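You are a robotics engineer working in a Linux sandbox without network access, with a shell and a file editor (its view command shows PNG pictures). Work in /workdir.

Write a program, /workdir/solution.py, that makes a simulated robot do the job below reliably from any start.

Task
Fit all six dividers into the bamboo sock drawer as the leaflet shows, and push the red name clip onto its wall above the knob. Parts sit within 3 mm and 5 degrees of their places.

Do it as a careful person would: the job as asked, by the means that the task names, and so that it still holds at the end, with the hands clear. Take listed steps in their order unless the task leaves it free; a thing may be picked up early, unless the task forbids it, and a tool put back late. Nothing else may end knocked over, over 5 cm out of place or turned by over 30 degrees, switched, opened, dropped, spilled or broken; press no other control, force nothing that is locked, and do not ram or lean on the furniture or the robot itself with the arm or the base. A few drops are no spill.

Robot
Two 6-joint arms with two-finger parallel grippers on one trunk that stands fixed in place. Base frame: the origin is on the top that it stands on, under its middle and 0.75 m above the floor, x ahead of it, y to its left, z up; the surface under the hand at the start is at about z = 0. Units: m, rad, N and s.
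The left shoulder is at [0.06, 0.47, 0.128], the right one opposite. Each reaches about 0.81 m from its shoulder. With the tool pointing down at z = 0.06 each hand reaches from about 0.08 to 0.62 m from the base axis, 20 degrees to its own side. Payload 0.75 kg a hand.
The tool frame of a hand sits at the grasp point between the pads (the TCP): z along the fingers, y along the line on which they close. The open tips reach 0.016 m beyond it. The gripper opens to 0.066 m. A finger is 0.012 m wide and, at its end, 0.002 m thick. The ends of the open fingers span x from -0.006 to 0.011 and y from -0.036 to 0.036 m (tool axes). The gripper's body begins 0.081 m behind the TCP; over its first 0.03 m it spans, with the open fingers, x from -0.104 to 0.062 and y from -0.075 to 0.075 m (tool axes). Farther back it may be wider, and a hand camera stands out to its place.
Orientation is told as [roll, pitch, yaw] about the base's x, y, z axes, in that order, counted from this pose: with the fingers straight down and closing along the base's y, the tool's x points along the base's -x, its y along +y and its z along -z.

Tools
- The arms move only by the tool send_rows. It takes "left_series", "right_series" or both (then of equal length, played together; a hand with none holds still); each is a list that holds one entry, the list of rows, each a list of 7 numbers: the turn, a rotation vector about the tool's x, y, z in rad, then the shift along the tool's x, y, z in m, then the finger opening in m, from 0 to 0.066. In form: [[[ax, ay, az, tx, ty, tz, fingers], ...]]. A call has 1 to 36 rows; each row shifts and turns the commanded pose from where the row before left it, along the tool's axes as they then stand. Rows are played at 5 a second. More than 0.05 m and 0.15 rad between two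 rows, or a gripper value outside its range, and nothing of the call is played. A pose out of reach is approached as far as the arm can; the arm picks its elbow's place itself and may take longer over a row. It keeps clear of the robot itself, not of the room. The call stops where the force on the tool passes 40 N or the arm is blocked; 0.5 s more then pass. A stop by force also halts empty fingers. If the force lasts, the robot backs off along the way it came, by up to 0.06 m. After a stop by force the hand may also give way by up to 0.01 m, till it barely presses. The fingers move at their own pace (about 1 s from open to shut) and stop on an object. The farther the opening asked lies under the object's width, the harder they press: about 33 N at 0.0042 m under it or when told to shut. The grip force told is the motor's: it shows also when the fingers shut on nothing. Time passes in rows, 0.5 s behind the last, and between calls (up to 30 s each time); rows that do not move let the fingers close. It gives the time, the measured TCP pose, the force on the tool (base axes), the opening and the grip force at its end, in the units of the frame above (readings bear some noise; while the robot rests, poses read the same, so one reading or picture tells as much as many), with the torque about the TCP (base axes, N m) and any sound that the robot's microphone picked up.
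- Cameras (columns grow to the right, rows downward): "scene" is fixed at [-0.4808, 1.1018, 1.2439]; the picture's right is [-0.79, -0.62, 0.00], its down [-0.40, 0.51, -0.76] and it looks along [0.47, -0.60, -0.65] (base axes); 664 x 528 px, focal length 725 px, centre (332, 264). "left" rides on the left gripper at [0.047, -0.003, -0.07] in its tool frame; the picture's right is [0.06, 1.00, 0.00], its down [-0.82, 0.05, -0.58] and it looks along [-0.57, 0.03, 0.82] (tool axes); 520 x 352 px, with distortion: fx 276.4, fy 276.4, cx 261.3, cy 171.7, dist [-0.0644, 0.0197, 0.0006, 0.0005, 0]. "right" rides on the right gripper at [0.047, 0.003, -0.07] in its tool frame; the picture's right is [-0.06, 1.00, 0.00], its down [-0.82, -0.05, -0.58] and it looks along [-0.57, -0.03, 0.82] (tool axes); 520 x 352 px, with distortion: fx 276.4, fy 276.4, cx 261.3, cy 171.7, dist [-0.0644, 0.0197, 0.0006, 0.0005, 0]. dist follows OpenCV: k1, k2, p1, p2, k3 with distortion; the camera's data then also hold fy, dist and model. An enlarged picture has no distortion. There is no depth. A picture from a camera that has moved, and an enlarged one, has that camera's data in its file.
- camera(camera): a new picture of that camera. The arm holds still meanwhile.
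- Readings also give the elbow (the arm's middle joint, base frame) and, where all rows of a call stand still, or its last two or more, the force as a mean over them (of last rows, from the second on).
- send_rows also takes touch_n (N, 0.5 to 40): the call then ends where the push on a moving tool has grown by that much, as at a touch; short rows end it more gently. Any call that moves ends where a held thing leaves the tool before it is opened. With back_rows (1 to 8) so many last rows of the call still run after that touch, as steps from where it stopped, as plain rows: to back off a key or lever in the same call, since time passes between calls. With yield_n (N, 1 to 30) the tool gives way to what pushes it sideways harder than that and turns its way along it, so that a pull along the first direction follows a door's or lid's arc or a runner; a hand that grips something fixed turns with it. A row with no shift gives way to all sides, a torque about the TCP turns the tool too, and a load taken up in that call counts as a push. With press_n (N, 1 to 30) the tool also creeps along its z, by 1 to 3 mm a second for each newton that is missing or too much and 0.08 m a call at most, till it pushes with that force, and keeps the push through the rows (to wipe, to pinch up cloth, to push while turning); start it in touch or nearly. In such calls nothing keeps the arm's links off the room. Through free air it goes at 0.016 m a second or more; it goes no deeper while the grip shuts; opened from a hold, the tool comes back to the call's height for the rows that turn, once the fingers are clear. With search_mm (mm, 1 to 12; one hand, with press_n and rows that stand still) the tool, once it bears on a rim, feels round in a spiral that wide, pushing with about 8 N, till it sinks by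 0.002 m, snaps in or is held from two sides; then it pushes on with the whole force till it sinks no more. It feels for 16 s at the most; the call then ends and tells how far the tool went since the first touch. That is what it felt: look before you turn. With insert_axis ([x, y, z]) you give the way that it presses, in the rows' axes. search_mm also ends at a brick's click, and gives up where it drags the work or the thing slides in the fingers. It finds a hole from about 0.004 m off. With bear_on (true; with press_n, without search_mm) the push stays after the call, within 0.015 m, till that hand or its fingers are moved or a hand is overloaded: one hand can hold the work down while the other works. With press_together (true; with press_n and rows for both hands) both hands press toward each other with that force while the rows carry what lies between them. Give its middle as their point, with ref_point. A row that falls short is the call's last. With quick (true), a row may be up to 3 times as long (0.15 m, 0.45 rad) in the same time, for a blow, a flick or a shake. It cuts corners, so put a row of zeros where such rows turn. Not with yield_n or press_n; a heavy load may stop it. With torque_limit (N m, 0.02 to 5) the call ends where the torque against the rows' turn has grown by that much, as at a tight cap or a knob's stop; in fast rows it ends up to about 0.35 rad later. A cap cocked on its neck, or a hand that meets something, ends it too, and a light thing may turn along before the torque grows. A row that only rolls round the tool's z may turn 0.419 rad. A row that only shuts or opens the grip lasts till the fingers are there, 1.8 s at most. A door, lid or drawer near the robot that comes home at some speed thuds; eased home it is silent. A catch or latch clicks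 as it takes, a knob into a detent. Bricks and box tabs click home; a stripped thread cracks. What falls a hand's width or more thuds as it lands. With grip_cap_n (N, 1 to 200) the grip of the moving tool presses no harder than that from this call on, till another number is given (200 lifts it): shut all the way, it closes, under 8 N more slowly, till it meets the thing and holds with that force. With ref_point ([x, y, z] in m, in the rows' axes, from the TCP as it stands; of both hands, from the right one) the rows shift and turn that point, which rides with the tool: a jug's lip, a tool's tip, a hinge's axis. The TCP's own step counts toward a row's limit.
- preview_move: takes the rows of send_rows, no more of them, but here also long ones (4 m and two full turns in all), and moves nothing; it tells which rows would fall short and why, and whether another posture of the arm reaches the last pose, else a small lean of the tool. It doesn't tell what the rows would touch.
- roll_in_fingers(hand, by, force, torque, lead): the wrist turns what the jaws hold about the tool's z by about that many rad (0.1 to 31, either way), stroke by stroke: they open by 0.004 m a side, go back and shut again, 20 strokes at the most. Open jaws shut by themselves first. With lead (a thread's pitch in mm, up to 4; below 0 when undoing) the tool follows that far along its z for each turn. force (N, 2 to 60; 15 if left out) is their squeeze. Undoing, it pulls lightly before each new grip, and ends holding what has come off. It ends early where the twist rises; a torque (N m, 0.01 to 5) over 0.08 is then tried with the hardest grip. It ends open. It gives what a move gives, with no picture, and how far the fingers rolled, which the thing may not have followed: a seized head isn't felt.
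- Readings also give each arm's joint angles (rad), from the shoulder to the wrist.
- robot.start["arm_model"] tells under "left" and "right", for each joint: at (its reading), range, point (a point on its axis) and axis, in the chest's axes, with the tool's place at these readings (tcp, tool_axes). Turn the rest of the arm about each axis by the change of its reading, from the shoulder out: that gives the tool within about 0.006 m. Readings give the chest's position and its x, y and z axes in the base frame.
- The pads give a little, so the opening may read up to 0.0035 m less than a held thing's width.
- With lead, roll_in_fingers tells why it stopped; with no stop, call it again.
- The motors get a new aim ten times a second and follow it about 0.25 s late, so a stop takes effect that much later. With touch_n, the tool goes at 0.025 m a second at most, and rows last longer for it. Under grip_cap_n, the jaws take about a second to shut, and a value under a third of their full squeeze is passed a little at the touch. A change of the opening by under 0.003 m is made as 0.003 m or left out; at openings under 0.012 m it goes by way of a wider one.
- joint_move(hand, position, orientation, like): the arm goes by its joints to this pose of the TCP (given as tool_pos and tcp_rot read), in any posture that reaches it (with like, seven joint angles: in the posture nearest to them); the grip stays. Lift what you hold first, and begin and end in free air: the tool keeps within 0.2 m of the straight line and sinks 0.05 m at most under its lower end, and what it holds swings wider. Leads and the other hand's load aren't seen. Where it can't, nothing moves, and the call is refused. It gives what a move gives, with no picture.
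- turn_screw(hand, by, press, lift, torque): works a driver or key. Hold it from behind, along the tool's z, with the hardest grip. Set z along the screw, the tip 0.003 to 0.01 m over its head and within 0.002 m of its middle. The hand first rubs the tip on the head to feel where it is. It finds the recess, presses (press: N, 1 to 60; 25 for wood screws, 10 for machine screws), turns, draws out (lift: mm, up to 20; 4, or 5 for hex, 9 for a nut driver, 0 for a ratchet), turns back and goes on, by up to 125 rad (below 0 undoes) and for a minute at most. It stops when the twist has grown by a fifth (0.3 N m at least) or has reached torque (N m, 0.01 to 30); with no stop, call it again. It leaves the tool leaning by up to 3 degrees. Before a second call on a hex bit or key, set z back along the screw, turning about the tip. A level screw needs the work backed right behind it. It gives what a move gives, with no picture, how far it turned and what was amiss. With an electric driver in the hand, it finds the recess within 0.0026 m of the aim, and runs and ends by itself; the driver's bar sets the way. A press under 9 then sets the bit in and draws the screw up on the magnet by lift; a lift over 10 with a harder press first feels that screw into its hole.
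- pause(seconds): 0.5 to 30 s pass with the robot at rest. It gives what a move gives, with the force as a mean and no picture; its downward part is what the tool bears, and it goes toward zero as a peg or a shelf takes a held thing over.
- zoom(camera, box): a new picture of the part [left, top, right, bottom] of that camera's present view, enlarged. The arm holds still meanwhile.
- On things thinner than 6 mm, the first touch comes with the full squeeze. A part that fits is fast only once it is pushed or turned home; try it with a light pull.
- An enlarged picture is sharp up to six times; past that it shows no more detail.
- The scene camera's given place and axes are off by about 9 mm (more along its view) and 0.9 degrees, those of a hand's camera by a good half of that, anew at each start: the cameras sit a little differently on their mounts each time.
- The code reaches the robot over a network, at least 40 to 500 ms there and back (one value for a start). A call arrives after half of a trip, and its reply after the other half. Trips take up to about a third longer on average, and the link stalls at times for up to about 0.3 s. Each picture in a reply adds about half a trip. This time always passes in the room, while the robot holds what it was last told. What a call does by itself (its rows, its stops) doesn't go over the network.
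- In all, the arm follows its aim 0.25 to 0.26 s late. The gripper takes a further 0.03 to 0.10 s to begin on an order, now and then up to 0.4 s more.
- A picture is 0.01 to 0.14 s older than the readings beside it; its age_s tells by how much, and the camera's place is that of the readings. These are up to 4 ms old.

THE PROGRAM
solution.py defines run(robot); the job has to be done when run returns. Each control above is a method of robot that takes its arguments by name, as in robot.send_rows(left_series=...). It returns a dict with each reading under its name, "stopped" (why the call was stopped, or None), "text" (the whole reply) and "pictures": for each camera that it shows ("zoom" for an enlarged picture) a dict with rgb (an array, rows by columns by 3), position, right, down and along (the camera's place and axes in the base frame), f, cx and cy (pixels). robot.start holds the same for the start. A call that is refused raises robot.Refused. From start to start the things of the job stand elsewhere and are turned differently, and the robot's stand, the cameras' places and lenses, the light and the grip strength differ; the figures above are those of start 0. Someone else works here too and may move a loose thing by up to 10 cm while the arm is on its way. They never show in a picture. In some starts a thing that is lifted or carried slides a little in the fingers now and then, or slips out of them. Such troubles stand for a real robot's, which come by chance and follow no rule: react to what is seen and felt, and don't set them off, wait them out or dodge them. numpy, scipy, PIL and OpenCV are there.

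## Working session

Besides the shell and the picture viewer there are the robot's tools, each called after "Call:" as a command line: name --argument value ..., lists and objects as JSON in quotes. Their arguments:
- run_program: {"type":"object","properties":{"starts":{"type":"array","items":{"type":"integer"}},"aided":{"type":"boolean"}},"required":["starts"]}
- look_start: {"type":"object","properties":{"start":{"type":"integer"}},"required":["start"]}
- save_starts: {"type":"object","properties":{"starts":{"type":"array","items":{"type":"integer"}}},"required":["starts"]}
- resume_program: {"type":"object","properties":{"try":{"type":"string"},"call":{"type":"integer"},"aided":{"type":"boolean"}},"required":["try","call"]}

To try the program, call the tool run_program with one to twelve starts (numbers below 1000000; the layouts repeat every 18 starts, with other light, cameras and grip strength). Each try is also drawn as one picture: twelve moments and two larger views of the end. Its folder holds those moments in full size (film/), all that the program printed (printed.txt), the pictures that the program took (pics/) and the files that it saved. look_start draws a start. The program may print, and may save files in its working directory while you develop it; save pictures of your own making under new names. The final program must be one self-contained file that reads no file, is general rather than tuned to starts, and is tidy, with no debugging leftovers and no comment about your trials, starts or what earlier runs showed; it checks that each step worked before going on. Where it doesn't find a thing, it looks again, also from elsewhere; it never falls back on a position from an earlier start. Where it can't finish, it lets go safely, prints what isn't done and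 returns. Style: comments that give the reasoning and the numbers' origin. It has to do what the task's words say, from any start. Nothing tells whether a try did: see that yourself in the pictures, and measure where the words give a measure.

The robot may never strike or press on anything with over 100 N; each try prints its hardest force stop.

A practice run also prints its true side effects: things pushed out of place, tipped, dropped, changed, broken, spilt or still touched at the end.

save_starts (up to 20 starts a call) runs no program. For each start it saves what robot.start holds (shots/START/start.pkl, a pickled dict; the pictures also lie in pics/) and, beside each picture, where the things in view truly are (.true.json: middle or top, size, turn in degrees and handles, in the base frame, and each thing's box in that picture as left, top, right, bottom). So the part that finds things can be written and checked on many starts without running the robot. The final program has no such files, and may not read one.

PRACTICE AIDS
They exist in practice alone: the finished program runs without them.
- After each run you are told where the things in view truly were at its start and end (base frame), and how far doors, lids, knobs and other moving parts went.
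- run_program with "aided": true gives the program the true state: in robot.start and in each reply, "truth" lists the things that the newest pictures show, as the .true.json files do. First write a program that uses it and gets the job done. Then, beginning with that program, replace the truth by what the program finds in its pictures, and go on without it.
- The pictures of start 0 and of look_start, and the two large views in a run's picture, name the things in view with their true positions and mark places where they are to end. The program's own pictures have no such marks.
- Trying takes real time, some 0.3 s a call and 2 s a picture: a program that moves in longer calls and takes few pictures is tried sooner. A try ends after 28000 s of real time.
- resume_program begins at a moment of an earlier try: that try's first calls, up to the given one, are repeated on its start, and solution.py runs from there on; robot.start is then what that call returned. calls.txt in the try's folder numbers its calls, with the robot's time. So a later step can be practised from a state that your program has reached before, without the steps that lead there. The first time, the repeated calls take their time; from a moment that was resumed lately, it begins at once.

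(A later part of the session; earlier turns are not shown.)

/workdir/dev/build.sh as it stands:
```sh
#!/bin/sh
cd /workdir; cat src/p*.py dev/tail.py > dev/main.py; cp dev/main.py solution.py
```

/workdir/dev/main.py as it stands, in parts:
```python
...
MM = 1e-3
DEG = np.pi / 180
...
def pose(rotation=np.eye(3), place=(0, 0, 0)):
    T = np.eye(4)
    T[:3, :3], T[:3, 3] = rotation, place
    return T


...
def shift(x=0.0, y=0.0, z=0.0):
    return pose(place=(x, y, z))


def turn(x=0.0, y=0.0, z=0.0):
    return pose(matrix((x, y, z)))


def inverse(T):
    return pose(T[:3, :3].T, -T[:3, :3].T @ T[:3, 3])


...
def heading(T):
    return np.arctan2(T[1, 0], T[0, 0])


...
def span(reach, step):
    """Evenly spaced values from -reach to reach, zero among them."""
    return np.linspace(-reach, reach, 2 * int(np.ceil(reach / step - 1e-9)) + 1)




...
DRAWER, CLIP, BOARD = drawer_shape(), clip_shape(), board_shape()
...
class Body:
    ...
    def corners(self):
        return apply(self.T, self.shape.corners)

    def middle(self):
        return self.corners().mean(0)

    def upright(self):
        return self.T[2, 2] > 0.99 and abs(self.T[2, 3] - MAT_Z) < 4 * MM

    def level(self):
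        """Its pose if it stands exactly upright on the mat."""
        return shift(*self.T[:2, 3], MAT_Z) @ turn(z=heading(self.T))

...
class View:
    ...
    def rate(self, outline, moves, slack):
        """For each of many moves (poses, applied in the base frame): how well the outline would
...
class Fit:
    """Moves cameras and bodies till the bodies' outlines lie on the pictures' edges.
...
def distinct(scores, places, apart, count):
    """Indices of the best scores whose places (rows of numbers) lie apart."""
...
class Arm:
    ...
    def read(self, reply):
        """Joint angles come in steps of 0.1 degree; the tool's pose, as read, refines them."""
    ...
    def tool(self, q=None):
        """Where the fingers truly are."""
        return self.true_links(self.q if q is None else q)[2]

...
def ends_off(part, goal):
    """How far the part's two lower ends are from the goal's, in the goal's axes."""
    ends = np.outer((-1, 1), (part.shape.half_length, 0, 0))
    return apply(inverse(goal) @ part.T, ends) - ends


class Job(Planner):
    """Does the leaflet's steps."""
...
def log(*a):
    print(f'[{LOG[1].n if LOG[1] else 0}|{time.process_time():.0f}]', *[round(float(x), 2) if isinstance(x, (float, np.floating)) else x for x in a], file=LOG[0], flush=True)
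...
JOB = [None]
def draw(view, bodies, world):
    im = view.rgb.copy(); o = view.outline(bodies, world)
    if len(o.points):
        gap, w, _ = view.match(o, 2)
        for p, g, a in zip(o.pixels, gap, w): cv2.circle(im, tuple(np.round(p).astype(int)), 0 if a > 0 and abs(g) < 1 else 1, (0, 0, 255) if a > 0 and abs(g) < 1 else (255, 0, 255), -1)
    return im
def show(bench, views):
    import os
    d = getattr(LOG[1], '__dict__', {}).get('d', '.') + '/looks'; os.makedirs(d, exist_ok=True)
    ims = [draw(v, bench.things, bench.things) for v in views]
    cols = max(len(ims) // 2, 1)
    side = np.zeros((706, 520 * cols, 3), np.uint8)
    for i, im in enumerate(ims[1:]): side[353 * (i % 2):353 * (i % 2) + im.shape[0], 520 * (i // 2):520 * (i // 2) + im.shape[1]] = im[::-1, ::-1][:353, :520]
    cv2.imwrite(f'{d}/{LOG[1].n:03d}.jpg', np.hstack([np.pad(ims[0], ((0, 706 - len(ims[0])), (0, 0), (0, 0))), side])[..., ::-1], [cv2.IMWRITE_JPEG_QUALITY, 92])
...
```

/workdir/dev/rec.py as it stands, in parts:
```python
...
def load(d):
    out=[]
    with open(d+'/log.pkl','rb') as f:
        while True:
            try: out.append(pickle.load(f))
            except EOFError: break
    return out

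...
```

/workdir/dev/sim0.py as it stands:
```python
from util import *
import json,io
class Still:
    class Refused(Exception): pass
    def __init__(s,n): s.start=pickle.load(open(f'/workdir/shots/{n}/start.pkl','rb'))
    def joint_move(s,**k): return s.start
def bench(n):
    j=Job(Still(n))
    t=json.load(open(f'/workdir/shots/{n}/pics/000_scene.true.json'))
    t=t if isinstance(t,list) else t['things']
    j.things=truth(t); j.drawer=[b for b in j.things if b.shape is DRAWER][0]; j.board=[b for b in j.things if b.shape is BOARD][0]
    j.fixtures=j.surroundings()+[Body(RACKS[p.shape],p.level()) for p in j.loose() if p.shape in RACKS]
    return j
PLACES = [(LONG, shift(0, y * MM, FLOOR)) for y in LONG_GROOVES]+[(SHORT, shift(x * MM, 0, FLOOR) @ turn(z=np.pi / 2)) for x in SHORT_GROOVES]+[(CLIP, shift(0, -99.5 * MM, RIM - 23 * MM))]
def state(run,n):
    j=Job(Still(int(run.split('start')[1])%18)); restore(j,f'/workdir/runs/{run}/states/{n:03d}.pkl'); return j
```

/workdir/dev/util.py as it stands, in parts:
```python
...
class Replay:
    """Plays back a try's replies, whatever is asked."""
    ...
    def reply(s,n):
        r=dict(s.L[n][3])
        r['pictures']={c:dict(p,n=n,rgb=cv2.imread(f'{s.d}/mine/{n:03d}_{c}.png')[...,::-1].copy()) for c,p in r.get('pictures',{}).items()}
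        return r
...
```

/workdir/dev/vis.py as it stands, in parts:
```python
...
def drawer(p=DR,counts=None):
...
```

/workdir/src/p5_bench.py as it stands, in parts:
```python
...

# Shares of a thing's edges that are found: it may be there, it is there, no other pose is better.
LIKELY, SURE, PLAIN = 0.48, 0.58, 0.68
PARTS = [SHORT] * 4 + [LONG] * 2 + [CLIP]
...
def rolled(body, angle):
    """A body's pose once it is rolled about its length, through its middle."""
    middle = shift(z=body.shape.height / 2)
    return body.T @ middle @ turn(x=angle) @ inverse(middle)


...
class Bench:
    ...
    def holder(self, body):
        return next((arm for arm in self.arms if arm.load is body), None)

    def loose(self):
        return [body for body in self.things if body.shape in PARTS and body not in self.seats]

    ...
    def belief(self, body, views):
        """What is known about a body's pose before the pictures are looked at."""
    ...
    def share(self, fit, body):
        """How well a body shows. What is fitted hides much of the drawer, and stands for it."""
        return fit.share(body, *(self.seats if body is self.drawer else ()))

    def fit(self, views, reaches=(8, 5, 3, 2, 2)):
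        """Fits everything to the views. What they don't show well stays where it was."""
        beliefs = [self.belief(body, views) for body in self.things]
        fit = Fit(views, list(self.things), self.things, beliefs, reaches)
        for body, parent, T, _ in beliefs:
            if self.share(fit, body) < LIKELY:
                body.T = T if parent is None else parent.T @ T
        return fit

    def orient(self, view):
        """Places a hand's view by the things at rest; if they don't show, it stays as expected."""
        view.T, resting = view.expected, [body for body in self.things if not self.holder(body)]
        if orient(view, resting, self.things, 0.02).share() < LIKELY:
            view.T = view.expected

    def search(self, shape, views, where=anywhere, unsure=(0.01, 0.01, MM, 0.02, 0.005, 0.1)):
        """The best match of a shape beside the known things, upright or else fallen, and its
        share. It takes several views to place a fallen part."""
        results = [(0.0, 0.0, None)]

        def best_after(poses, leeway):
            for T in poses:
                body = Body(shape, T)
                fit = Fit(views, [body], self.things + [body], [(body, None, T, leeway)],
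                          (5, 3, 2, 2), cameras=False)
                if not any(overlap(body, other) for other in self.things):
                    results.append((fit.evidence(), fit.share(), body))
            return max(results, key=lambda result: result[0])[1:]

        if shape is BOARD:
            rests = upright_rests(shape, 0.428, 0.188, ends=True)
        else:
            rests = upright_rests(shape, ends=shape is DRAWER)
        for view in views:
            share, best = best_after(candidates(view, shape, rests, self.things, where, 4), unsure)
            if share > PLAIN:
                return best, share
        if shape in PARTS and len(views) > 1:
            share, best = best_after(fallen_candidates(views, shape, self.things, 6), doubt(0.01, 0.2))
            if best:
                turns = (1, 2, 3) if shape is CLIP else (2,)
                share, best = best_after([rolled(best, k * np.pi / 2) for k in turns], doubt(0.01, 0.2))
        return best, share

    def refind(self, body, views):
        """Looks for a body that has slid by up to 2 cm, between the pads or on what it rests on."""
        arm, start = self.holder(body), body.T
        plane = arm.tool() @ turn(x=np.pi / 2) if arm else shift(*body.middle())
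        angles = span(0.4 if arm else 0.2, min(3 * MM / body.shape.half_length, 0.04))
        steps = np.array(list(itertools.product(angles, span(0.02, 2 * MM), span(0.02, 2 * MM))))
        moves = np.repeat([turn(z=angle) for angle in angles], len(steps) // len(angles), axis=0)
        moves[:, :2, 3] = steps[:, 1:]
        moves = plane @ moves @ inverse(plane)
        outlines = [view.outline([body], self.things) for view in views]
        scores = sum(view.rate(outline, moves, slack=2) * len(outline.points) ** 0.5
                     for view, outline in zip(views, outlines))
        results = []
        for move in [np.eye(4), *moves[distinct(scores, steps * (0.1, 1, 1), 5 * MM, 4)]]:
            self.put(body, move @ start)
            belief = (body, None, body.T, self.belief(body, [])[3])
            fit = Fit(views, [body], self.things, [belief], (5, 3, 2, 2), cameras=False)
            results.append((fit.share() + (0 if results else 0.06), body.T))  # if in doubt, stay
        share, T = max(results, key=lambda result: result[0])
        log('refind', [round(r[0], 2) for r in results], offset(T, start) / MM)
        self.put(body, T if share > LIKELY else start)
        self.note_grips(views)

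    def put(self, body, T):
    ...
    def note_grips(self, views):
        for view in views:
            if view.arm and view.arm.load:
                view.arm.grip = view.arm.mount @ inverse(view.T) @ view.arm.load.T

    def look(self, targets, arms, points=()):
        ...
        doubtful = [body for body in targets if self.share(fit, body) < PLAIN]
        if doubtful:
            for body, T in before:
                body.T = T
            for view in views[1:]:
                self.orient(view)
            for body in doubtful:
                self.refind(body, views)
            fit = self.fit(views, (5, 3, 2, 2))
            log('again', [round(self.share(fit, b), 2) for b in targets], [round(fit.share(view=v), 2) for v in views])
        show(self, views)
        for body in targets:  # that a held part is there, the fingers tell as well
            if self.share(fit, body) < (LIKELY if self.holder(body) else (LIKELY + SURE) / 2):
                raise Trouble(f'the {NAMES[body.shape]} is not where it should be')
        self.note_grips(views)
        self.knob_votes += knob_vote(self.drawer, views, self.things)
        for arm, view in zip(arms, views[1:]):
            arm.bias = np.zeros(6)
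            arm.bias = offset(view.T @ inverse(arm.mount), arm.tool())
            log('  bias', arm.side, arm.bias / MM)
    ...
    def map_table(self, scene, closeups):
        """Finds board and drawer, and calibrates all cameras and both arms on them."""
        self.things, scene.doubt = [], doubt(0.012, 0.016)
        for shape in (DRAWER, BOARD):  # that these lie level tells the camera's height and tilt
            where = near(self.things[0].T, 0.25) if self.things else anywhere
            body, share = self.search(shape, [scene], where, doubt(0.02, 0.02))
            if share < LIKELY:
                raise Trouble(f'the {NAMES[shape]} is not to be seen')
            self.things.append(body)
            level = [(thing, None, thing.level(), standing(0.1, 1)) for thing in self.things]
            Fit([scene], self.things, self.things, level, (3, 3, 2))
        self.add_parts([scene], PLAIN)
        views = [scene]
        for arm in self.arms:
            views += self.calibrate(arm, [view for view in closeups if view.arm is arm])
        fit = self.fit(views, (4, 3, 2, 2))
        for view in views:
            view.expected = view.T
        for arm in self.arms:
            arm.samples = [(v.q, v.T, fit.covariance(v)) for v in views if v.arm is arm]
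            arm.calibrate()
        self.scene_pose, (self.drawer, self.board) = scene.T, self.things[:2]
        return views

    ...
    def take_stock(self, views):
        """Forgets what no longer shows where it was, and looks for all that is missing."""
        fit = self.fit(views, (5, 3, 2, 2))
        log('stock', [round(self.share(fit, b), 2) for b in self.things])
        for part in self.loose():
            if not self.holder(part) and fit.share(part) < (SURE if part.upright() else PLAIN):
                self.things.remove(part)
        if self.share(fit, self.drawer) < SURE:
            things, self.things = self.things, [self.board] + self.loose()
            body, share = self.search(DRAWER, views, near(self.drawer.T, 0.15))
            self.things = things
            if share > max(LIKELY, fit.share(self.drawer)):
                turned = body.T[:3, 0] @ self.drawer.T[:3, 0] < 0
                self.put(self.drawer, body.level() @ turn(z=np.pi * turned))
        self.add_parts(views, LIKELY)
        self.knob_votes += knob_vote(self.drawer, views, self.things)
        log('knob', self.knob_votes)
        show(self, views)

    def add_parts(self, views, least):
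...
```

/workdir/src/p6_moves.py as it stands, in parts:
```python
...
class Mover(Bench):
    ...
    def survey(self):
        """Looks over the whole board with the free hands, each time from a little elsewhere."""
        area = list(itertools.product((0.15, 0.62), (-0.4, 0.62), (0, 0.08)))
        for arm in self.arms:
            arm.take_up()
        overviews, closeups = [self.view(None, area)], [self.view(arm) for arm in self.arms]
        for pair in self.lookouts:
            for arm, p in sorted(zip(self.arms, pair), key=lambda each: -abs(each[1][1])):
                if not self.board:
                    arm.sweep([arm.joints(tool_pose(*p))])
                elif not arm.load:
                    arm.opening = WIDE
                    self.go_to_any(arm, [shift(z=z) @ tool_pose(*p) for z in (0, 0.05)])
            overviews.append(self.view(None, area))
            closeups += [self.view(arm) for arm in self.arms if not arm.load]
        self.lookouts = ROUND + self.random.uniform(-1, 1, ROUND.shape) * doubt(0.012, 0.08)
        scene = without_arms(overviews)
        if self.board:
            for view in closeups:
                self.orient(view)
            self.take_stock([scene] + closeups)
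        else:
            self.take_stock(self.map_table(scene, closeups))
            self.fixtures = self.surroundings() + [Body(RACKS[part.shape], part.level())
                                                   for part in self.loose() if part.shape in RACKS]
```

```bash
cd /workdir/dev && python -c "
import rec,glob
for d in sorted(glob.glob('../runs/014_*')):
    L=rec.load(d)
    keys=set(k for *_,r in L for k in r)-set(L[0][3])
    print(d,keys)
    for n,name,kw,r in L:
        for k in r:
            if 'sound' in k or 'heard' in k: print('  ',n,k,r[k])
L=rec.load('../runs/014_start22')
for n,name,kw,r in L[445:462]+L[505:520]:
    if name=='send_rows': print(n,list(kw)[0][:4],len(list(kw.values())[0][0]),r['left_tool_pos'],r['left_contact_force'],r.get('left_mean force'),r['left_grip_width'])
"; grep -v -e bias -e orient ../runs/014_start22/log.txt | grep -A24 "slipped" | cut -c1-140 | grep -v travel
```

```text
../runs/014_start18 {'1.48 times; it has an f, cx and cy of its own', '2.05 times; it has an f, cx and cy of its own', '2.06 times; it has an f, cx and cy of its own', '4.28 times; it has an f, cx and cy of its own', 'taken', '1.86 times; it has an f, cx and cy of its own', '4.41 times; it has an f, cx and cy of its own', '2.30 times; it has an f, cx and cy of its own', '1.84 times; it has an f, cx and cy of its own', '4.45 times; it has an f, cx and cy of its own', '1.93 times; it has an f, cx and cy of its own', '4.07 times; it has an f, cx and cy of its own', 'left_mean force', '1.55 times; it has an f, cx and cy of its own', '1.59 times; it has an f, cx and cy of its own', '1.16 times; it has an f, cx and cy of its own', '4.40 times; it has an f, cx and cy of its own', '1.50 times; it has an f, cx and cy of its own', '4.36 times; it has an f, cx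 and cy of its own', '2.33 times; it has an f, cx and cy of its own', '4.43 times; it has an f, cx and cy of its own', '2.09 times; it has an f, cx and cy of its own', '1.79 times; it has an f, cx and cy of its own', '1.20 times; it has an f, cx and cy of its own', '1.47 times; it has an f, cx and cy of its own', '1.53 times; it has an f, cx and cy of its own', '1.76 times; it has an f, cx and cy of its own', '2.03 times; it has an f, cx and cy of its own', '4.34 times; it has an f, cx and cy of its own', '4.47 times; it has an f, cx and cy of its own', '2.98 times; it has an f, cx and cy of its own', '1.94 times; it has an f, cx and cy of its own', '1.87 times; it has an f, cx and cy of its own', '2.96 times; it has an f, cx and cy of its own', '1.90 times; it has an f, cx and cy of its own', '1.61 times; it has an f, cx and cy of its own', '3.79 times; it has an f, cx and cy of its own', '2.92 times; it has an f, cx and cy of its own', '2.35 times; it has an f, cx and cy of its own', '2.07 times; it has an f, cx and cy of its own', '2.08 times; it has an f, cx and cy of its own', '1.45 times; it has an f, cx and cy of its own', '1.92 times; it has an f, cx and cy of its own', '1.41 times; it has an f, cx and cy of its own', '2.36 times; it has an f, cx and cy of its own', '1.75 times; it has an f, cx and cy of its own', '1.36 times; it has an f, cx and cy of its own', '4.48 times; it has an f, cx and cy of its own', '4.27 times; it has an f, cx and cy of its own', 'right_mean force', '1.96 times; it has an f, cx and cy of its own', '1.74 times; it has an f, cx and cy of its own', '3.04 times; it has an f, cx and cy of its own', '2.72 times; it has an f, cx and cy of its own', '3.01 times; it has an f, cx and cy of its own', '2.27 times; it has an f, cx and cy of its own',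 '4.37 times; it has an f, cx and cy of its own', '3.94 times; it has an f, cx and cy of its own', '5.03 times; it has an f, cx and cy of its own', '2.28 times; it has an f, cx and cy of its own', '1.78 times; it has an f, cx and cy of its own', '3.07 times; it has an f, cx and cy of its own', "right joints allow a turn about the tool's z of", '3.45 times; it has an f, cx and cy of its own', '4.24 times; it has an f, cx and cy of its own', '4.42 times; it has an f, cx and cy of its own', '1.88 times; it has an f, cx and cy of its own', '1.46 times; it has an f, cx and cy of its own', '4.54 times; it has an f, cx and cy of its own', '1.18 times; it has an f, cx and cy of its own', '4.52 times; it has an f, cx and cy of its own', '1.98 times; it has an f, cx and cy of its own', '1.57 times; it has an f, cx and cy of its own', '4.06 times; it has an f, cx and cy of its own', '4.35 times; it has an f, cx and cy of its own', '2.81 times; it has an f, cx and cy of its own', '4.31 times; it has an f, cx and cy of its own', '1.34 times; it has an f, cx and cy of its own', '4.49 times; it has an f, cx and cy of its own', '3.77 times; it has an f, cx and cy of its own', "left joints allow a turn about the tool's z of", '2.32 times; it has an f, cx and cy of its own', '4.30 times; it has an f, cx and cy of its own', '3.96 times; it has an f, cx and cy of its own', '2.29 times; it has an f, cx and cy of its own', '1.42 times; it has an f, cx and cy of its own', '2.97 times; it has an f, cx and cy of its own', '4.96 times; it has an f, cx and cy of its own', '4.23 times; it has an f, cx and cy of its own', '4.39 times; it has an f, cx and cy of its own', '1.80 times; it has an f, cx and cy of its own', '4.46 times; it has an f, cx and cy of its own', '3.38 times; it has an f, cx and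 cy of its own', '2.31 times; it has an f, cx and cy of its own', '1.95 times; it has an f, cx and cy of its own'}
../runs/014_start21 {'4.10 times; it has an f, cx and cy of its own', '4.73 times; it has an f, cx and cy of its own', '1.48 times; it has an f, cx and cy of its own', '4.66 times; it has an f, cx and cy of its own', 'taken', '2.00 times; it has an f, cx and cy of its own', '1.37 times; it has an f, cx and cy of its own', '1.84 times; it has an f, cx and cy of its own', '4.07 times; it has an f, cx and cy of its own', '2.54 times; it has an f, cx and cy of its own', 'left_mean force', '1.55 times; it has an f, cx and cy of its own', '2.66 times; it has an f, cx and cy of its own', '1.97 times; it has an f, cx and cy of its own', '4.22 times; it has an f, cx and cy of its own', '1.50 times; it has an f, cx and cy of its own', '3.99 times; it has an f, cx and cy of its own', '4.55 times; it has an f, cx and cy of its own', '4.69 times; it has an f, cx and cy of its own', '2.09 times; it has an f, cx and cy of its own', '4.92 times; it has an f, cx and cy of its own', '3.85 times; it has an f, cx and cy of its own', '1.47 times; it has an f, cx and cy of its own', '3.62 times; it has an f, cx and cy of its own', '3.90 times; it has an f, cx and cy of its own', '1.53 times; it has an f, cx and cy of its own', '1.76 times; it has an f, cx and cy of its own', '1.65 times; it has an f, cx and cy of its own', '1.94 times; it has an f, cx and cy of its own', '4.51 times; it has an f, cx and cy of its own', '3.78 times; it has an f, cx and cy of its own', '5.20 times; it has an f, cx and cy of its own', '2.07 times; it has an f, cx and cy of its own', '4.77 times; it has an f, cx and cy of its own', '1.45 times; it has an f, cx and cy of its own', '1.21 times; it has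 an f, cx and cy of its own', '4.32 times; it has an f, cx and cy of its own', '1.41 times; it has an f, cx and cy of its own', '6.00 times; it has an f, cx and cy of its own', '1.36 times; it has an f, cx and cy of its own', 'right_mean force', '3.93 times; it has an f, cx and cy of its own', '2.53 times; it has an f, cx and cy of its own', '4.05 times; it has an f, cx and cy of its own', '4.72 times; it has an f, cx and cy of its own', '4.60 times; it has an f, cx and cy of its own', '2.27 times; it has an f, cx and cy of its own', '1.43 times; it has an f, cx and cy of its own', '4.50 times; it has an f, cx and cy of its own', '1.39 times; it has an f, cx and cy of its own', '3.87 times; it has an f, cx and cy of its own', '5.15 times; it has an f, cx and cy of its own', '1.30 times; it has an f, cx and cy of its own', '3.76 times; it has an f, cx and cy of its own', "right joints allow a turn about the tool's z of", '4.58 times; it has an f, cx and cy of its own', '4.54 times; it has an f, cx and cy of its own', '1.46 times; it has an f, cx and cy of its own', '2.50 times; it has an f, cx and cy of its own', '1.18 times; it has an f, cx and cy of its own', '3.61 times; it has an f, cx and cy of its own', '2.51 times; it has an f, cx and cy of its own', '3.75 times; it has an f, cx and cy of its own', '1.82 times; it has an f, cx and cy of its own', '1.49 times; it has an f, cx and cy of its own', '3.81 times; it has an f, cx and cy of its own', '1.98 times; it has an f, cx and cy of its own', '4.06 times; it has an f, cx and cy of its own', '2.45 times; it has an f, cx and cy of its own', '4.31 times; it has an f, cx and cy of its own', '1.91 times; it has an f, cx and cy of its own', '4.76 times; it has an f, cx and cy of its own', '1.19 times; it has an f, cx and cy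 of its own', "left joints allow a turn about the tool's z of", '1.23 times; it has an f, cx and cy of its own', '2.48 times; it has an f, cx and cy of its own', '4.59 times; it has an f, cx and cy of its own', '4.82 times; it has an f, cx and cy of its own', '1.35 times; it has an f, cx and cy of its own', '1.42 times; it has an f, cx and cy of its own', '2.68 times; it has an f, cx and cy of its own', '1.54 times; it has an f, cx and cy of its own', '4.75 times; it has an f, cx and cy of its own', '1.22 times; it has an f, cx and cy of its own', '3.57 times; it has an f, cx and cy of its own', '3.97 times; it has an f, cx and cy of its own', '2.10 times; it has an f, cx and cy of its own'}
../runs/014_start22 {'2.80 times; it has an f, cx and cy of its own', '1.40 times; it has an f, cx and cy of its own', '1.48 times; it has an f, cx and cy of its own', '2.91 times; it has an f, cx and cy of its own', '2.06 times; it has an f, cx and cy of its own', '1.51 times; it has an f, cx and cy of its own', '3.95 times; it has an f, cx and cy of its own', 'taken', '2.39 times; it has an f, cx and cy of its own', '1.37 times; it has an f, cx and cy of its own', '1.93 times; it has an f, cx and cy of its own', 'left_mean force', '1.97 times; it has an f, cx and cy of its own', '4.22 times; it has an f, cx and cy of its own', '1.50 times; it has an f, cx and cy of its own', '2.33 times; it has an f, cx and cy of its own', '2.71 times; it has an f, cx and cy of its own', '2.26 times; it has an f, cx and cy of its own', '2.60 times; it has an f, cx and cy of its own', '1.58 times; it has an f, cx and cy of its own', '2.94 times; it has an f, cx and cy of its own', '3.14 times; it has an f, cx and cy of its own', '1.44 times; it has an f, cx and cy of its own', '2.96 times; it has an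 f, cx and cy of its own', '2.87 times; it has an f, cx and cy of its own', '2.24 times; it has an f, cx and cy of its own', '3.29 times; it has an f, cx and cy of its own', '3.15 times; it has an f, cx and cy of its own', '2.08 times; it has an f, cx and cy of its own', '1.45 times; it has an f, cx and cy of its own', '2.52 times; it has an f, cx and cy of its own', '2.41 times; it has an f, cx and cy of its own', '3.86 times; it has an f, cx and cy of its own', '4.32 times; it has an f, cx and cy of its own', '1.41 times; it has an f, cx and cy of its own', '6.00 times; it has an f, cx and cy of its own', '2.75 times; it has an f, cx and cy of its own', '2.89 times; it has an f, cx and cy of its own', '3.10 times; it has an f, cx and cy of its own', '1.36 times; it has an f, cx and cy of its own', 'right_mean force', '3.04 times; it has an f, cx and cy of its own', '1.27 times; it has an f, cx and cy of its own', '2.53 times; it has an f, cx and cy of its own', '3.98 times; it has an f, cx and cy of its own', '2.27 times; it has an f, cx and cy of its own', '1.43 times; it has an f, cx and cy of its own', '1.39 times; it has an f, cx and cy of its own', '3.87 times; it has an f, cx and cy of its own', '1.15 times; it has an f, cx and cy of its own', '1.30 times; it has an f, cx and cy of its own', '3.76 times; it has an f, cx and cy of its own', '3.66 times; it has an f, cx and cy of its own', "right joints allow a turn about the tool's z of", '4.00 times; it has an f, cx and cy of its own', '1.46 times; it has an f, cx and cy of its own', '2.44 times; it has an f, cx and cy of its own', '2.51 times; it has an f, cx and cy of its own', '1.49 times; it has an f, cx and cy of its own', 'stopped in row 10 (right hand)', '3.68 times; it has an f, cx and cy of its own', '5.97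 times; it has an f, cx and cy of its own', '4.13 times; it has an f, cx and cy of its own', '2.81 times; it has an f, cx and cy of its own', '1.34 times; it has an f, cx and cy of its own', '3.77 times; it has an f, cx and cy of its own', "left joints allow a turn about the tool's z of", '2.48 times; it has an f, cx and cy of its own', '3.96 times; it has an f, cx and cy of its own', '1.35 times; it has an f, cx and cy of its own', '2.61 times; it has an f, cx and cy of its own', '1.42 times; it has an f, cx and cy of its own', '2.97 times; it has an f, cx and cy of its own', '2.70 times; it has an f, cx and cy of its own', '2.29 times; it has an f, cx and cy of its own', '1.38 times; it has an f, cx and cy of its own', '3.08 times; it has an f, cx and cy of its own', '2.31 times; it has an f, cx and cy of its own'}
../runs/014_start27 {'5.70 times; it has an f, cx and cy of its own', '2.05 times; it has an f, cx and cy of its own', 'taken', '5.52 times; it has an f, cx and cy of its own', '1.86 times; it has an f, cx and cy of its own', '1.37 times; it has an f, cx and cy of its own', '3.56 times; it has an f, cx and cy of its own', 'left_mean force', '1.55 times; it has an f, cx and cy of its own', '1.16 times; it has an f, cx and cy of its own', '1.97 times; it has an f, cx and cy of its own', '5.14 times; it has an f, cx and cy of its own', '1.89 times; it has an f, cx and cy of its own', '4.69 times; it has an f, cx and cy of its own', '1.13 times; it has an f, cx and cy of its own', '1.33 times; it has an f, cx and cy of its own', '2.09 times; it has an f, cx and cy of its own', '3.22 times; it has an f, cx and cy of its own', '1.20 times; it has an f, cx and cy of its own', '3.20 times; it has an f, cx and cy of its own', '4.90 times; it has an f, cx and cy of its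 own', '1.24 times; it has an f, cx and cy of its own', '3.14 times; it has an f, cx and cy of its own', '4.83 times; it has an f, cx and cy of its own', '1.44 times; it has an f, cx and cy of its own', '1.87 times; it has an f, cx and cy of its own', '5.36 times; it has an f, cx and cy of its own', '3.12 times; it has an f, cx and cy of its own', '2.24 times; it has an f, cx and cy of its own', '1.60 times; it has an f, cx and cy of its own', '3.00 times; it has an f, cx and cy of its own', '2.35 times; it has an f, cx and cy of its own', '2.08 times; it has an f, cx and cy of its own', '2.16 times; it has an f, cx and cy of its own', '2.46 times; it has an f, cx and cy of its own', '6.00 times; it has an f, cx and cy of its own', '5.13 times; it has an f, cx and cy of its own', 'right_mean force', '5.99 times; it has an f, cx and cy of its own', '1.27 times; it has an f, cx and cy of its own', '4.93 times; it has an f, cx and cy of its own', '2.10 times; it has an f, cx and cy of its own', '4.60 times; it has an f, cx and cy of its own', '5.25 times; it has an f, cx and cy of its own', '1.31 times; it has an f, cx and cy of its own', '1.43 times; it has an f, cx and cy of its own', '1.70 times; it has an f, cx and cy of its own', '1.39 times; it has an f, cx and cy of its own', '5.03 times; it has an f, cx and cy of its own', "right joints allow a turn about the tool's z of", '4.71 times; it has an f, cx and cy of its own', '4.58 times; it has an f, cx and cy of its own', '2.50 times; it has an f, cx and cy of its own', '3.61 times; it has an f, cx and cy of its own', '1.49 times; it has an f, cx and cy of its own', '5.26 times; it has an f, cx and cy of its own', '5.18 times; it has an f, cx and cy of its own', '1.57 times; it has an f, cx and cy of its own', '4.49 times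; it has an f, cx and cy of its own', '5.95 times; it has an f, cx and cy of its own', '2.21 times; it has an f, cx and cy of its own', '1.19 times; it has an f, cx and cy of its own', '3.02 times; it has an f, cx and cy of its own', '5.01 times; it has an f, cx and cy of its own', "left joints allow a turn about the tool's z of", '2.32 times; it has an f, cx and cy of its own', '4.82 times; it has an f, cx and cy of its own', '1.35 times; it has an f, cx and cy of its own', '2.29 times; it has an f, cx and cy of its own', '3.58 times; it has an f, cx and cy of its own', '5.46 times; it has an f, cx and cy of its own', '2.31 times; it has an f, cx and cy of its own', '1.29 times; it has an f, cx and cy of its own'}
../runs/014_start28 {'1.36 times; it has an f, cx and cy of its own', '4.48 times; it has an f, cx and cy of its own', '4.73 times; it has an f, cx and cy of its own', '2.05 times; it has an f, cx and cy of its own', '1.48 times; it has an f, cx and cy of its own', '4.28 times; it has an f, cx and cy of its own', '1.69 times; it has an f, cx and cy of its own', 'right_mean force', 'taken', '2.00 times; it has an f, cx and cy of its own', '1.37 times; it has an f, cx and cy of its own', '1.31 times; it has an f, cx and cy of its own', '1.43 times; it has an f, cx and cy of its own', '5.91 times; it has an f, cx and cy of its own', 'left_mean force', '5.38 times; it has an f, cx and cy of its own', '1.55 times; it has an f, cx and cy of its own', '5.21 times; it has an f, cx and cy of its own', '1.70 times; it has an f, cx and cy of its own', '1.39 times; it has an f, cx and cy of its own', '5.15 times; it has an f, cx and cy of its own', '1.30 times; it has an f, cx and cy of its own', '5.00 times; it has an f, cx and cy of its own', "right joints allow a turn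 about the tool's z of", '1.33 times; it has an f, cx and cy of its own', '5.10 times; it has an f, cx and cy of its own', '4.95 times; it has an f, cx and cy of its own', '5.08 times; it has an f, cx and cy of its own', '5.24 times; it has an f, cx and cy of its own', '1.68 times; it has an f, cx and cy of its own', '5.17 times; it has an f, cx and cy of its own', '2.51 times; it has an f, cx and cy of its own', '1.85 times; it has an f, cx and cy of its own', '5.75 times; it has an f, cx and cy of its own', '4.47 times; it has an f, cx and cy of its own', '1.49 times; it has an f, cx and cy of its own', '4.88 times; it has an f, cx and cy of its own', '1.82 times; it has an f, cx and cy of its own', '1.98 times; it has an f, cx and cy of its own', '5.85 times; it has an f, cx and cy of its own', '1.44 times; it has an f, cx and cy of its own', '1.87 times; it has an f, cx and cy of its own', '1.90 times; it has an f, cx and cy of its own', '2.24 times; it has an f, cx and cy of its own', '1.95 times; it has an f, cx and cy of its own', "left joints allow a turn about the tool's z of", '4.78 times; it has an f, cx and cy of its own', '1.23 times; it has an f, cx and cy of its own', '4.21 times; it has an f, cx and cy of its own', '5.34 times; it has an f, cx and cy of its own', '2.35 times; it has an f, cx and cy of its own', '4.61 times; it has an f, cx and cy of its own', '1.35 times; it has an f, cx and cy of its own', '5.16 times; it has an f, cx and cy of its own', '1.52 times; it has an f, cx and cy of its own', '1.42 times; it has an f, cx and cy of its own', '2.52 times; it has an f, cx and cy of its own', '5.92 times; it has an f, cx and cy of its own', '4.39 times; it has an f, cx and cy of its own', '2.16 times; it has an f, cx and cy of its own', '1.21 times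; it has an f, cx and cy of its own', '1.80 times; it has an f, cx and cy of its own', '5.19 times; it has an f, cx and cy of its own', '1.22 times; it has an f, cx and cy of its own', '1.38 times; it has an f, cx and cy of its own', '2.15 times; it has an f, cx and cy of its own', '6.00 times; it has an f, cx and cy of its own', '1.28 times; it has an f, cx and cy of its own', '1.29 times; it has an f, cx and cy of its own'}
../runs/014_start33 {'3.31 times; it has an f, cx and cy of its own', '1.40 times; it has an f, cx and cy of its own', '4.28 times; it has an f, cx and cy of its own', '2.06 times; it has an f, cx and cy of its own', '2.01 times; it has an f, cx and cy of its own', 'taken', '1.37 times; it has an f, cx and cy of its own', '1.93 times; it has an f, cx and cy of its own', 'left_mean force', '3.03 times; it has an f, cx and cy of its own', '1.59 times; it has an f, cx and cy of its own', '1.16 times; it has an f, cx and cy of its own', '1.50 times; it has an f, cx and cy of its own', '2.69 times; it has an f, cx and cy of its own', '2.33 times; it has an f, cx and cy of its own', '1.89 times; it has an f, cx and cy of its own', '1.33 times; it has an f, cx and cy of its own', '2.23 times; it has an f, cx and cy of its own', '1.20 times; it has an f, cx and cy of its own', '1.47 times; it has an f, cx and cy of its own', '2.26 times; it has an f, cx and cy of its own', '1.32 times; it has an f, cx and cy of its own', '4.16 times; it has an f, cx and cy of its own', '1.68 times; it has an f, cx and cy of its own', '2.93 times; it has an f, cx and cy of its own', '3.17 times; it has an f, cx and cy of its own', '1.12 times; it has an f, cx and cy of its own', '3.06 times; it has an f, cx and cy of its own', '2.94 times; it has an f, cx and cy of its own',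 '3.43 times; it has an f, cx and cy of its own', '1.94 times; it has an f, cx and cy of its own', '1.44 times; it has an f, cx and cy of its own', '1.90 times; it has an f, cx and cy of its own', '1.61 times; it has an f, cx and cy of its own', '3.12 times; it has an f, cx and cy of its own', '2.24 times; it has an f, cx and cy of its own', '3.29 times; it has an f, cx and cy of its own', '2.25 times; it has an f, cx and cy of its own', '2.35 times; it has an f, cx and cy of its own', '3.15 times; it has an f, cx and cy of its own', '5.20 times; it has an f, cx and cy of its own', '2.16 times; it has an f, cx and cy of its own', '1.21 times; it has an f, cx and cy of its own', '2.46 times; it has an f, cx and cy of its own', '1.41 times; it has an f, cx and cy of its own', '6.00 times; it has an f, cx and cy of its own', '1.28 times; it has an f, cx and cy of its own', '2.89 times; it has an f, cx and cy of its own', '1.36 times; it has an f, cx and cy of its own', 'right_mean force', '3.04 times; it has an f, cx and cy of its own', '4.04 times; it has an f, cx and cy of its own', '1.27 times; it has an f, cx and cy of its own', '3.23 times; it has an f, cx and cy of its own', '3.16 times; it has an f, cx and cy of its own', '2.27 times; it has an f, cx and cy of its own', '2.18 times; it has an f, cx and cy of its own', '1.43 times; it has an f, cx and cy of its own', '3.28 times; it has an f, cx and cy of its own', '1.73 times; it has an f, cx and cy of its own', '1.70 times; it has an f, cx and cy of its own', '3.47 times; it has an f, cx and cy of its own', '1.39 times; it has an f, cx and cy of its own', '1.62 times; it has an f, cx and cy of its own', '1.15 times; it has an f, cx and cy of its own', '2.11 times; it has an f, cx and cy of its own', "right joints allow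 a turn about the tool's z of", '3.45 times; it has an f, cx and cy of its own', '1.46 times; it has an f, cx and cy of its own', '2.65 times; it has an f, cx and cy of its own', '2.56 times; it has an f, cx and cy of its own', '3.09 times; it has an f, cx and cy of its own', '1.14 times; it has an f, cx and cy of its own', '3.27 times; it has an f, cx and cy of its own', '3.54 times; it has an f, cx and cy of its own', '3.21 times; it has an f, cx and cy of its own', '5.49 times; it has an f, cx and cy of its own', '2.67 times; it has an f, cx and cy of its own', '1.82 times; it has an f, cx and cy of its own', '2.64 times; it has an f, cx and cy of its own', '1.49 times; it has an f, cx and cy of its own', '1.98 times; it has an f, cx and cy of its own', '2.45 times; it has an f, cx and cy of its own', "left joints allow a turn about the tool's z of", '1.23 times; it has an f, cx and cy of its own', '2.32 times; it has an f, cx and cy of its own', '2.63 times; it has an f, cx and cy of its own', '2.48 times; it has an f, cx and cy of its own', '2.68 times; it has an f, cx and cy of its own', '2.29 times; it has an f, cx and cy of its own', '3.55 times; it has an f, cx and cy of its own', '2.70 times; it has an f, cx and cy of its own', '4.39 times; it has an f, cx and cy of its own', '3.38 times; it has an f, cx and cy of its own', '2.31 times; it has an f, cx and cy of its own', '3.40 times; it has an f, cx and cy of its own', '1.95 times; it has an f, cx and cy of its own'}
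446 left 4 [0.3142, 0.0466, 0.1115] [1.0, -1.9, 0.0] None 0.0169
447 left 1 [0.3146, 0.0461, 0.1116] [0.6, -1.8, 1.2] None 0.0169
448 left 1 [0.3147, 0.0461, 0.1116] [-0.3, 1.0, -0.9] None 0.0169
449 left 6 [0.3135, 0.0473, 0.1017] [-0.4, -2.4, -0.1] None 0.0169
453 left 4 [0.3153, 0.0459, 0.1002] [2.1, -3.5, 1.1] None 0.0169
454 left 8 [0.3131, 0.0474, 0.0864] [-1.3, -2.7, 0.2] None 0.0169
455 left 7 [0.3128, 0.0476, 0.0861] [5.1, -9.0, 21.4] [5.91, -9.63, 20.4] 0.0169
456 left 3 [0.3124, 0.0477, 0.0865] [1.4, -4.8, 4.0] None 0.0169
460 left 2 [0.312, 0.0481, 0.0861] [2.4, -4.6, 1.2] [2.04, -4.47, 1.24] 0.035
461 left 12 [0.3108, 0.0493, 0.1463] [2.8, -3.8, 0.8] None 0.035
505 left 15 [0.3134, 0.0468, 0.1476] [-0.4, 0.0, 0.0] None 0.0659
508 left 2 [0.3136, 0.0467, 0.148] [-0.4, -0.3, -0.6] [-0.43, 0.73, -0.69] 0.0359
509 left 10 [0.3124, 0.0486, 0.1091] [-1.5, 3.8, -2.2] None 0.0359
510 left 1 [0.3127, 0.0488, 0.11] [-2.1, 3.5, -1.5] None 0.0359
511 left 1 [0.3144, 0.0458, 0.1103] [1.1, -0.4, 0.9] None 0.0359
512 left 1 [0.3132, 0.0467, 0.1102] [-0.9, 0.6, -0.4] None 0.0359
513 left 8 [0.313, 0.0484, 0.0842] [0.0, -0.4, 0.9] None 0.0359
514 left 1 [0.3133, 0.0479, 0.0843] [-1.0, 1.0, -0.1] None 0.0359
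515 left 2 [0.3136, 0.0471, 0.0846] [-1.0, 0.9, 0.1] [-0.74, 1.15, -0.01] 0.0169
516 left 14 [0.3128, 0.0473, 0.1718] [3.2, -6.5, 1.4] None 0.0169
517 left 36 [0.3163, 0.0489, 0.1432] [1.1, -1.4, 1.5] None 0.0169
518 left 23 [0.3161, 0.0501, 0.1292] [-0.4, 0.7, -1.1] None 0.0169
519 righ 11 [0.3163, 0.0497, 0.1306] [-0.4, 0.7, -1.2] None 0.0169
[158|45] TROUBLE it slipped out of the right hand
[199|58] stock [0.85, 0.96, 0.6, 0.93, 0.93, 0.95, 0.86, 0.82, 0.77]
[199|58] knob -5.09
[199|60] == short divider right takes [x66 z51 dir [-34   0 -93] cl y c+] fit 
[202|60] look [0.69] [0.94, 0.8]
[207|60] at grip [ 0.2 -0.5 -1.6  1.6  1.7  4.8]
[208|60] width 4.0
[209|60] == short divider right has [x67 z50 dir [-34   0 -94] cl y c+] fit 
[215|63] look [0.81, 0.84] [0.79, 0.85, 0.83]
[215|63] ends [-4.4  0.6 82.9 -4.4  0.  85. ] grip [-4.9 -0.4  1.   4.4  2.2  2.9]
```

```bash
cd /workdir && python - <<'EOF'
def sub(path, old, new):
    s=open(path).read(); assert old in s, old
    open(path,'w').write(s.replace(old,new,1))
p='src/p5_bench.py'
s=open(p).read()
a=s.index('    def orient(self, view)'); b=s.index('    def search(self')
s=s[:a]+s[b:]
a=s.index('    def refind(self'); b=s.index('        show(self, views)\n        for body in targets')
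s=s[:a]+'''    def rivals(self, body, views):
        """Other poses that a body may have: slid by up to 2 cm between the pads or on what it
        rests on, or the other way up."""
        arm = self.holder(body)
        plane = arm.tool() @ turn(x=np.pi / 2) if arm else shift(*body.middle())
        angles = span(0.4 if arm else 0.1, min(3 * MM / body.shape.half_length, 0.04))
        steps = np.array(list(itertools.product(angles, span(0.02, 2 * MM), span(0.02, 2 * MM))))
        moves = np.repeat([turn(z=angle) for angle in angles], len(steps) // len(angles), axis=0)
        moves[:, :2, 3] = steps[:, 1:]
        moves = plane @ moves @ inverse(plane)
        outlines = [view.outline([body], self.things) for view in views]
        scores = sum(view.rate(outline, moves, slack=3) * len(outline.points) ** 0.5
                     for view, outline in zip(views, outlines))
        best = moves[distinct(scores, steps * (body.shape.half_length, 1, 1), 3.5 * MM, 4)]
        return list(best @ body.T) + ([] if body is self.drawer else [rolled(body, np.pi)])

    def put(self, body, T, views):
        """Gives a body a new pose. The fitted parts go with the drawer; a held one changes its
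        grip."""
        body.T = T
        for part, seat in self.seats.items() if body is self.drawer else ():
            part.T = T @ seat
        for view in views:
            if view.arm and view.arm.load is body:
                view.arm.grip = view.arm.mount @ inverse(view.T) @ T

    def explain(self, views, targets):
        """Fits everything to the views. Edges lie close together, so that a fit may settle on the
        wrong ones: where a target shows poorly, other starting points are tried."""
        def state():
            return ([(thing, 'T', thing.T) for thing in self.things + views]
                    + [(arm, 'grip', arm.grip) for arm in self.arms])

        def restore(values):
            for value in values:
                setattr(*value)

        def better(result, bodies):
            rival = self.fit(views, (5, 3, 2, 2))
            gain = sum(self.share(rival, body) - self.share(result[0], body) for body in bodies)
            log('   rival', [round(self.share(rival, b), 2) for b in bodies], round(gain, 2))
            return (rival, state()) if gain > 0.03 else result

        start = state()
        best = self.fit(views), state()
        log('look', [round(self.share(best[0], b), 2) for b in targets], [round(best[0].share(view=v), 2) for v in views])
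        poor = [view for view in views if view.arm and best[0].share(view=view) < SURE]
        if poor:
            restore(start)
            for view in poor:
                orient(view, [b for b in self.things if not self.holder(b)], self.things, 0.02)
            best = better(best, targets)
        for body in targets:
            if self.share(best[0], body) < PLAIN:
                # The hands' cameras are placed by the drawer, so they would share its error.
                base = start if body is self.drawer else best[1]
                restore(base)
                for T in self.rivals(body, views):
                    restore(base)
                    self.put(body, T, views)
                    best = better(best, [body])
        restore(best[1])
        return best[0]

    def look(self, targets, arms, points=()):
        """Measures the targets with the scene camera and these arms'; the points are to be in the
        pictures too."""
        points = np.vstack([*points, *(body.corners() for body in targets if body.shape in PARTS)])
        views = [self.view(arm, np.r_[points + 0.025, points - 0.025]) for arm in [None, *arms]]
        fit = self.explain(views, targets)
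        log('  drawer', self.drawer.T[:3, 3] / MM, heading(self.drawer.T) / DEG)
'''+s[b:]
s=s.replace('''        self.note_grips(views)
        self.knob_votes''','''            if self.holder(body):
                self.put(body, body.T, views)
        self.knob_votes''')
s=s.replace('''        beliefs = [self.belief(body, views) for body in self.things]
        fit = Fit(''','''        beliefs = [self.belief(body, views) for body in self.things]
        for body, parent, T, _ in beliefs:
            if parent in views:
                body.T = parent.T @ T
        fit = Fit(''')
s=s.replace('''        fit = self.fit(views, (5, 3, 2, 2))
        log('stock',''','''        fit = self.explain(views, [self.drawer] + self.loose())
        log('stock',''')
s=s.replace("body.level() @ turn(z=np.pi * turned))","body.level() @ turn(z=np.pi * turned), views)")
s=s.replace('''# Shares of a thing's edges that are found: it may be there, it is there, no other pose is better.
LIKELY, SURE, PLAIN = 0.48, 0.58, 0.68''','''# Shares of a thing's edges that are found: it may be there, it is there, it is no other thing
# either, no other pose is better.
LIKELY, SURE, CLEAR, PLAIN = 0.48, 0.58, 0.68, 0.74''')
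s=s.replace("            if share > PLAIN:\n                return best, share","            if share > CLEAR:\n                return best, share").replace("self.add_parts([scene], PLAIN)","self.add_parts([scene], CLEAR)").replace("if part.upright() else PLAIN)","if part.upright() else CLEAR)")
open(p,'w').write(s)
sub('src/p6_moves.py','''            for view in closeups:
                self.orient(view)
''','')
EOF
sh dev/build.sh; cd dev; cat > t20.py <<'EOF'
# replays the looks of one insertion: run, state number, last call
from sim0 import *
run,n,upto=sys.argv[1],int(sys.argv[2]),int(sys.argv[3])
R=Replay(run,upto); j=main.JOB[0]=Job(R); restore(j,f'/workdir/runs/{run}/states/{n:03d}.pkl'); R.n=n; R.d0=R.d
arm=[a for a in j.arms if a.load][0]; part=arm.load
main.show=lambda *a:None
try:
  while True:
    while R.L[R.n+1][1] not in('zoom','camera'):
        R.n+=1; r=R.reply(R.n)
        for a in j.arms:
            if a.load and r[a.side+'_grip_width']>a.width+.003: a.load=None
            a.read(r)
    j.look([j.drawer,part],j.arms)
    seats=[p@turn(z=f) for s,p in PLACES+[(CLIP,turn(z=np.pi)@PLACES[-1][1])] if s is part.shape for f in(0,np.pi)]
    print('ENDS',min((ends_off(part,j.drawer.T@s) for s in seats),key=lambda e:np.abs(e[:,:2]).max()).ravel().round(4)/MM)
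except Done: pass
EOF
python t20.py 014_start18 163 194 | grep -v bias | tail -20;  python t20.py 014_start21 153 201 | grep -e ENDS -e drawer;  python t20.py 014_start33 47 82 | grep -e ENDS -e drawer
```

```text
ENDS [-0.3 -0.3 51.8 -0.3 -0.7 50.7]
[188|5] look [0.62, 0.64] [0.6, 0.69, 0.72]
[188|6]    rival [0.62] -0.0
[188|7]    rival [0.63] 0.01
[188|8]    rival [0.6] -0.02
[188|9]    rival [0.61] -0.02
[188|10]    rival [0.63] -0.0
[188|11]    rival [0.8] 0.16
[188|12]    rival [0.68] -0.12
[188|12]    rival [0.62] -0.19
[188|13]    rival [0.61] -0.19
[188|13]   drawer [403.28 107.66   8.49] 89.54
ENDS [ 4.  -0.8 -0.   4.  -0.5 -0.2]
[194|14] look [0.62, 0.89] [0.61, 0.73, 0.76]
[194|16]    rival [0.62] 0.0
[194|16]    rival [0.62] 0.0
[194|17]    rival [0.62] 0.0
[194|18]    rival [0.45] -0.18
[194|18]   drawer [403.2  107.58   8.49] 89.52
ENDS [ 4.1 -0.5 -0.1  4.1 -0.4 -0.1]
[160|2]   drawer [372.09 139.81   8.5 ] -7.06
ENDS [ 1.1  1.  90.6  1.1  1.1 89.5]
[167|3]   drawer [372.08 139.85   8.5 ] -7.09
ENDS [-0.2 -0.1 70.6 -0.2 -0.4 69.4]
[183|10]   drawer [372.14 139.92   8.5 ] -7.12
ENDS [ 1.  -1.4 49.6  1.  -0.2 50.9]
[190|20]   drawer [372.13 139.77   8.5 ] -7.08
ENDS [ 4.4 -2.   2.5  4.4 -0.9  0.4]
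[195|26]   drawer [372.04 139.69   8.5 ] -7.06
ENDS [ 5.6 -2.2  3.2  5.6 -0.5  0.7]
[201|27]   drawer [371.93 139.52   8.52] -7.07
ENDS [ 3.9 -1.3  0.4  3.9 -1.5  0.3]
[54|1]   drawer [446.75 135.73   8.49] 93.29
ENDS [ 1.4  0.6 82.1  1.4  0.1 84.7]
[60|2]   drawer [446.74 135.92   8.49] 93.29
ENDS [-0.1 -0.2 63.  -0.1 -0.  63.3]
[64|3]   drawer [446.74 136.04   8.49] 93.31
ENDS [ 0.8 -0.1 50.5  0.8  0.3 51.2]
[71|4]   drawer [446.76 136.18   8.5 ] 93.33
ENDS [ 0.5  3.2  2.9  0.5 -0.4  0.6]
[76|8]   drawer [445.85 138.07   8.5 ] 93.52
ENDS [-5.4 15.7 21.7 -6.8 -4.5 -0.7]
[82|9]   drawer [445.87 137.65   8.51] 93.49
ENDS [-1.9  5.1  6.  -2.1 -2.  -0.5]
```

```bash
cd /workdir/dev && cat >> t20.py <<'EOF'
if len(sys.argv)>4:
    R.n=upto-3; V=[j.view(a) for a in [None,*j.arms]]; j.fit(V,(2,2))
    ims=[draw(v,j.things,j.things,2) for v in V]
    cv2.imwrite('/tmp/v.png',np.vstack([ims[0][100:900,:1040],ims[1][::-1,::-1][150:]])[...,::-1])
EOF
python t20.py 014_start18 163 194 1 | grep -e drawer
```

```text
[169|2]   drawer [403.32 107.66   8.5 ] 89.58
[177|3]   drawer [403.31 107.64   8.49] 89.58
[181|4]   drawer [403.3  107.59   8.49] 89.58
[188|13]   drawer [403.28 107.66   8.49] 89.54
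[194|18]   drawer [403.2  107.58   8.49] 89.52
```

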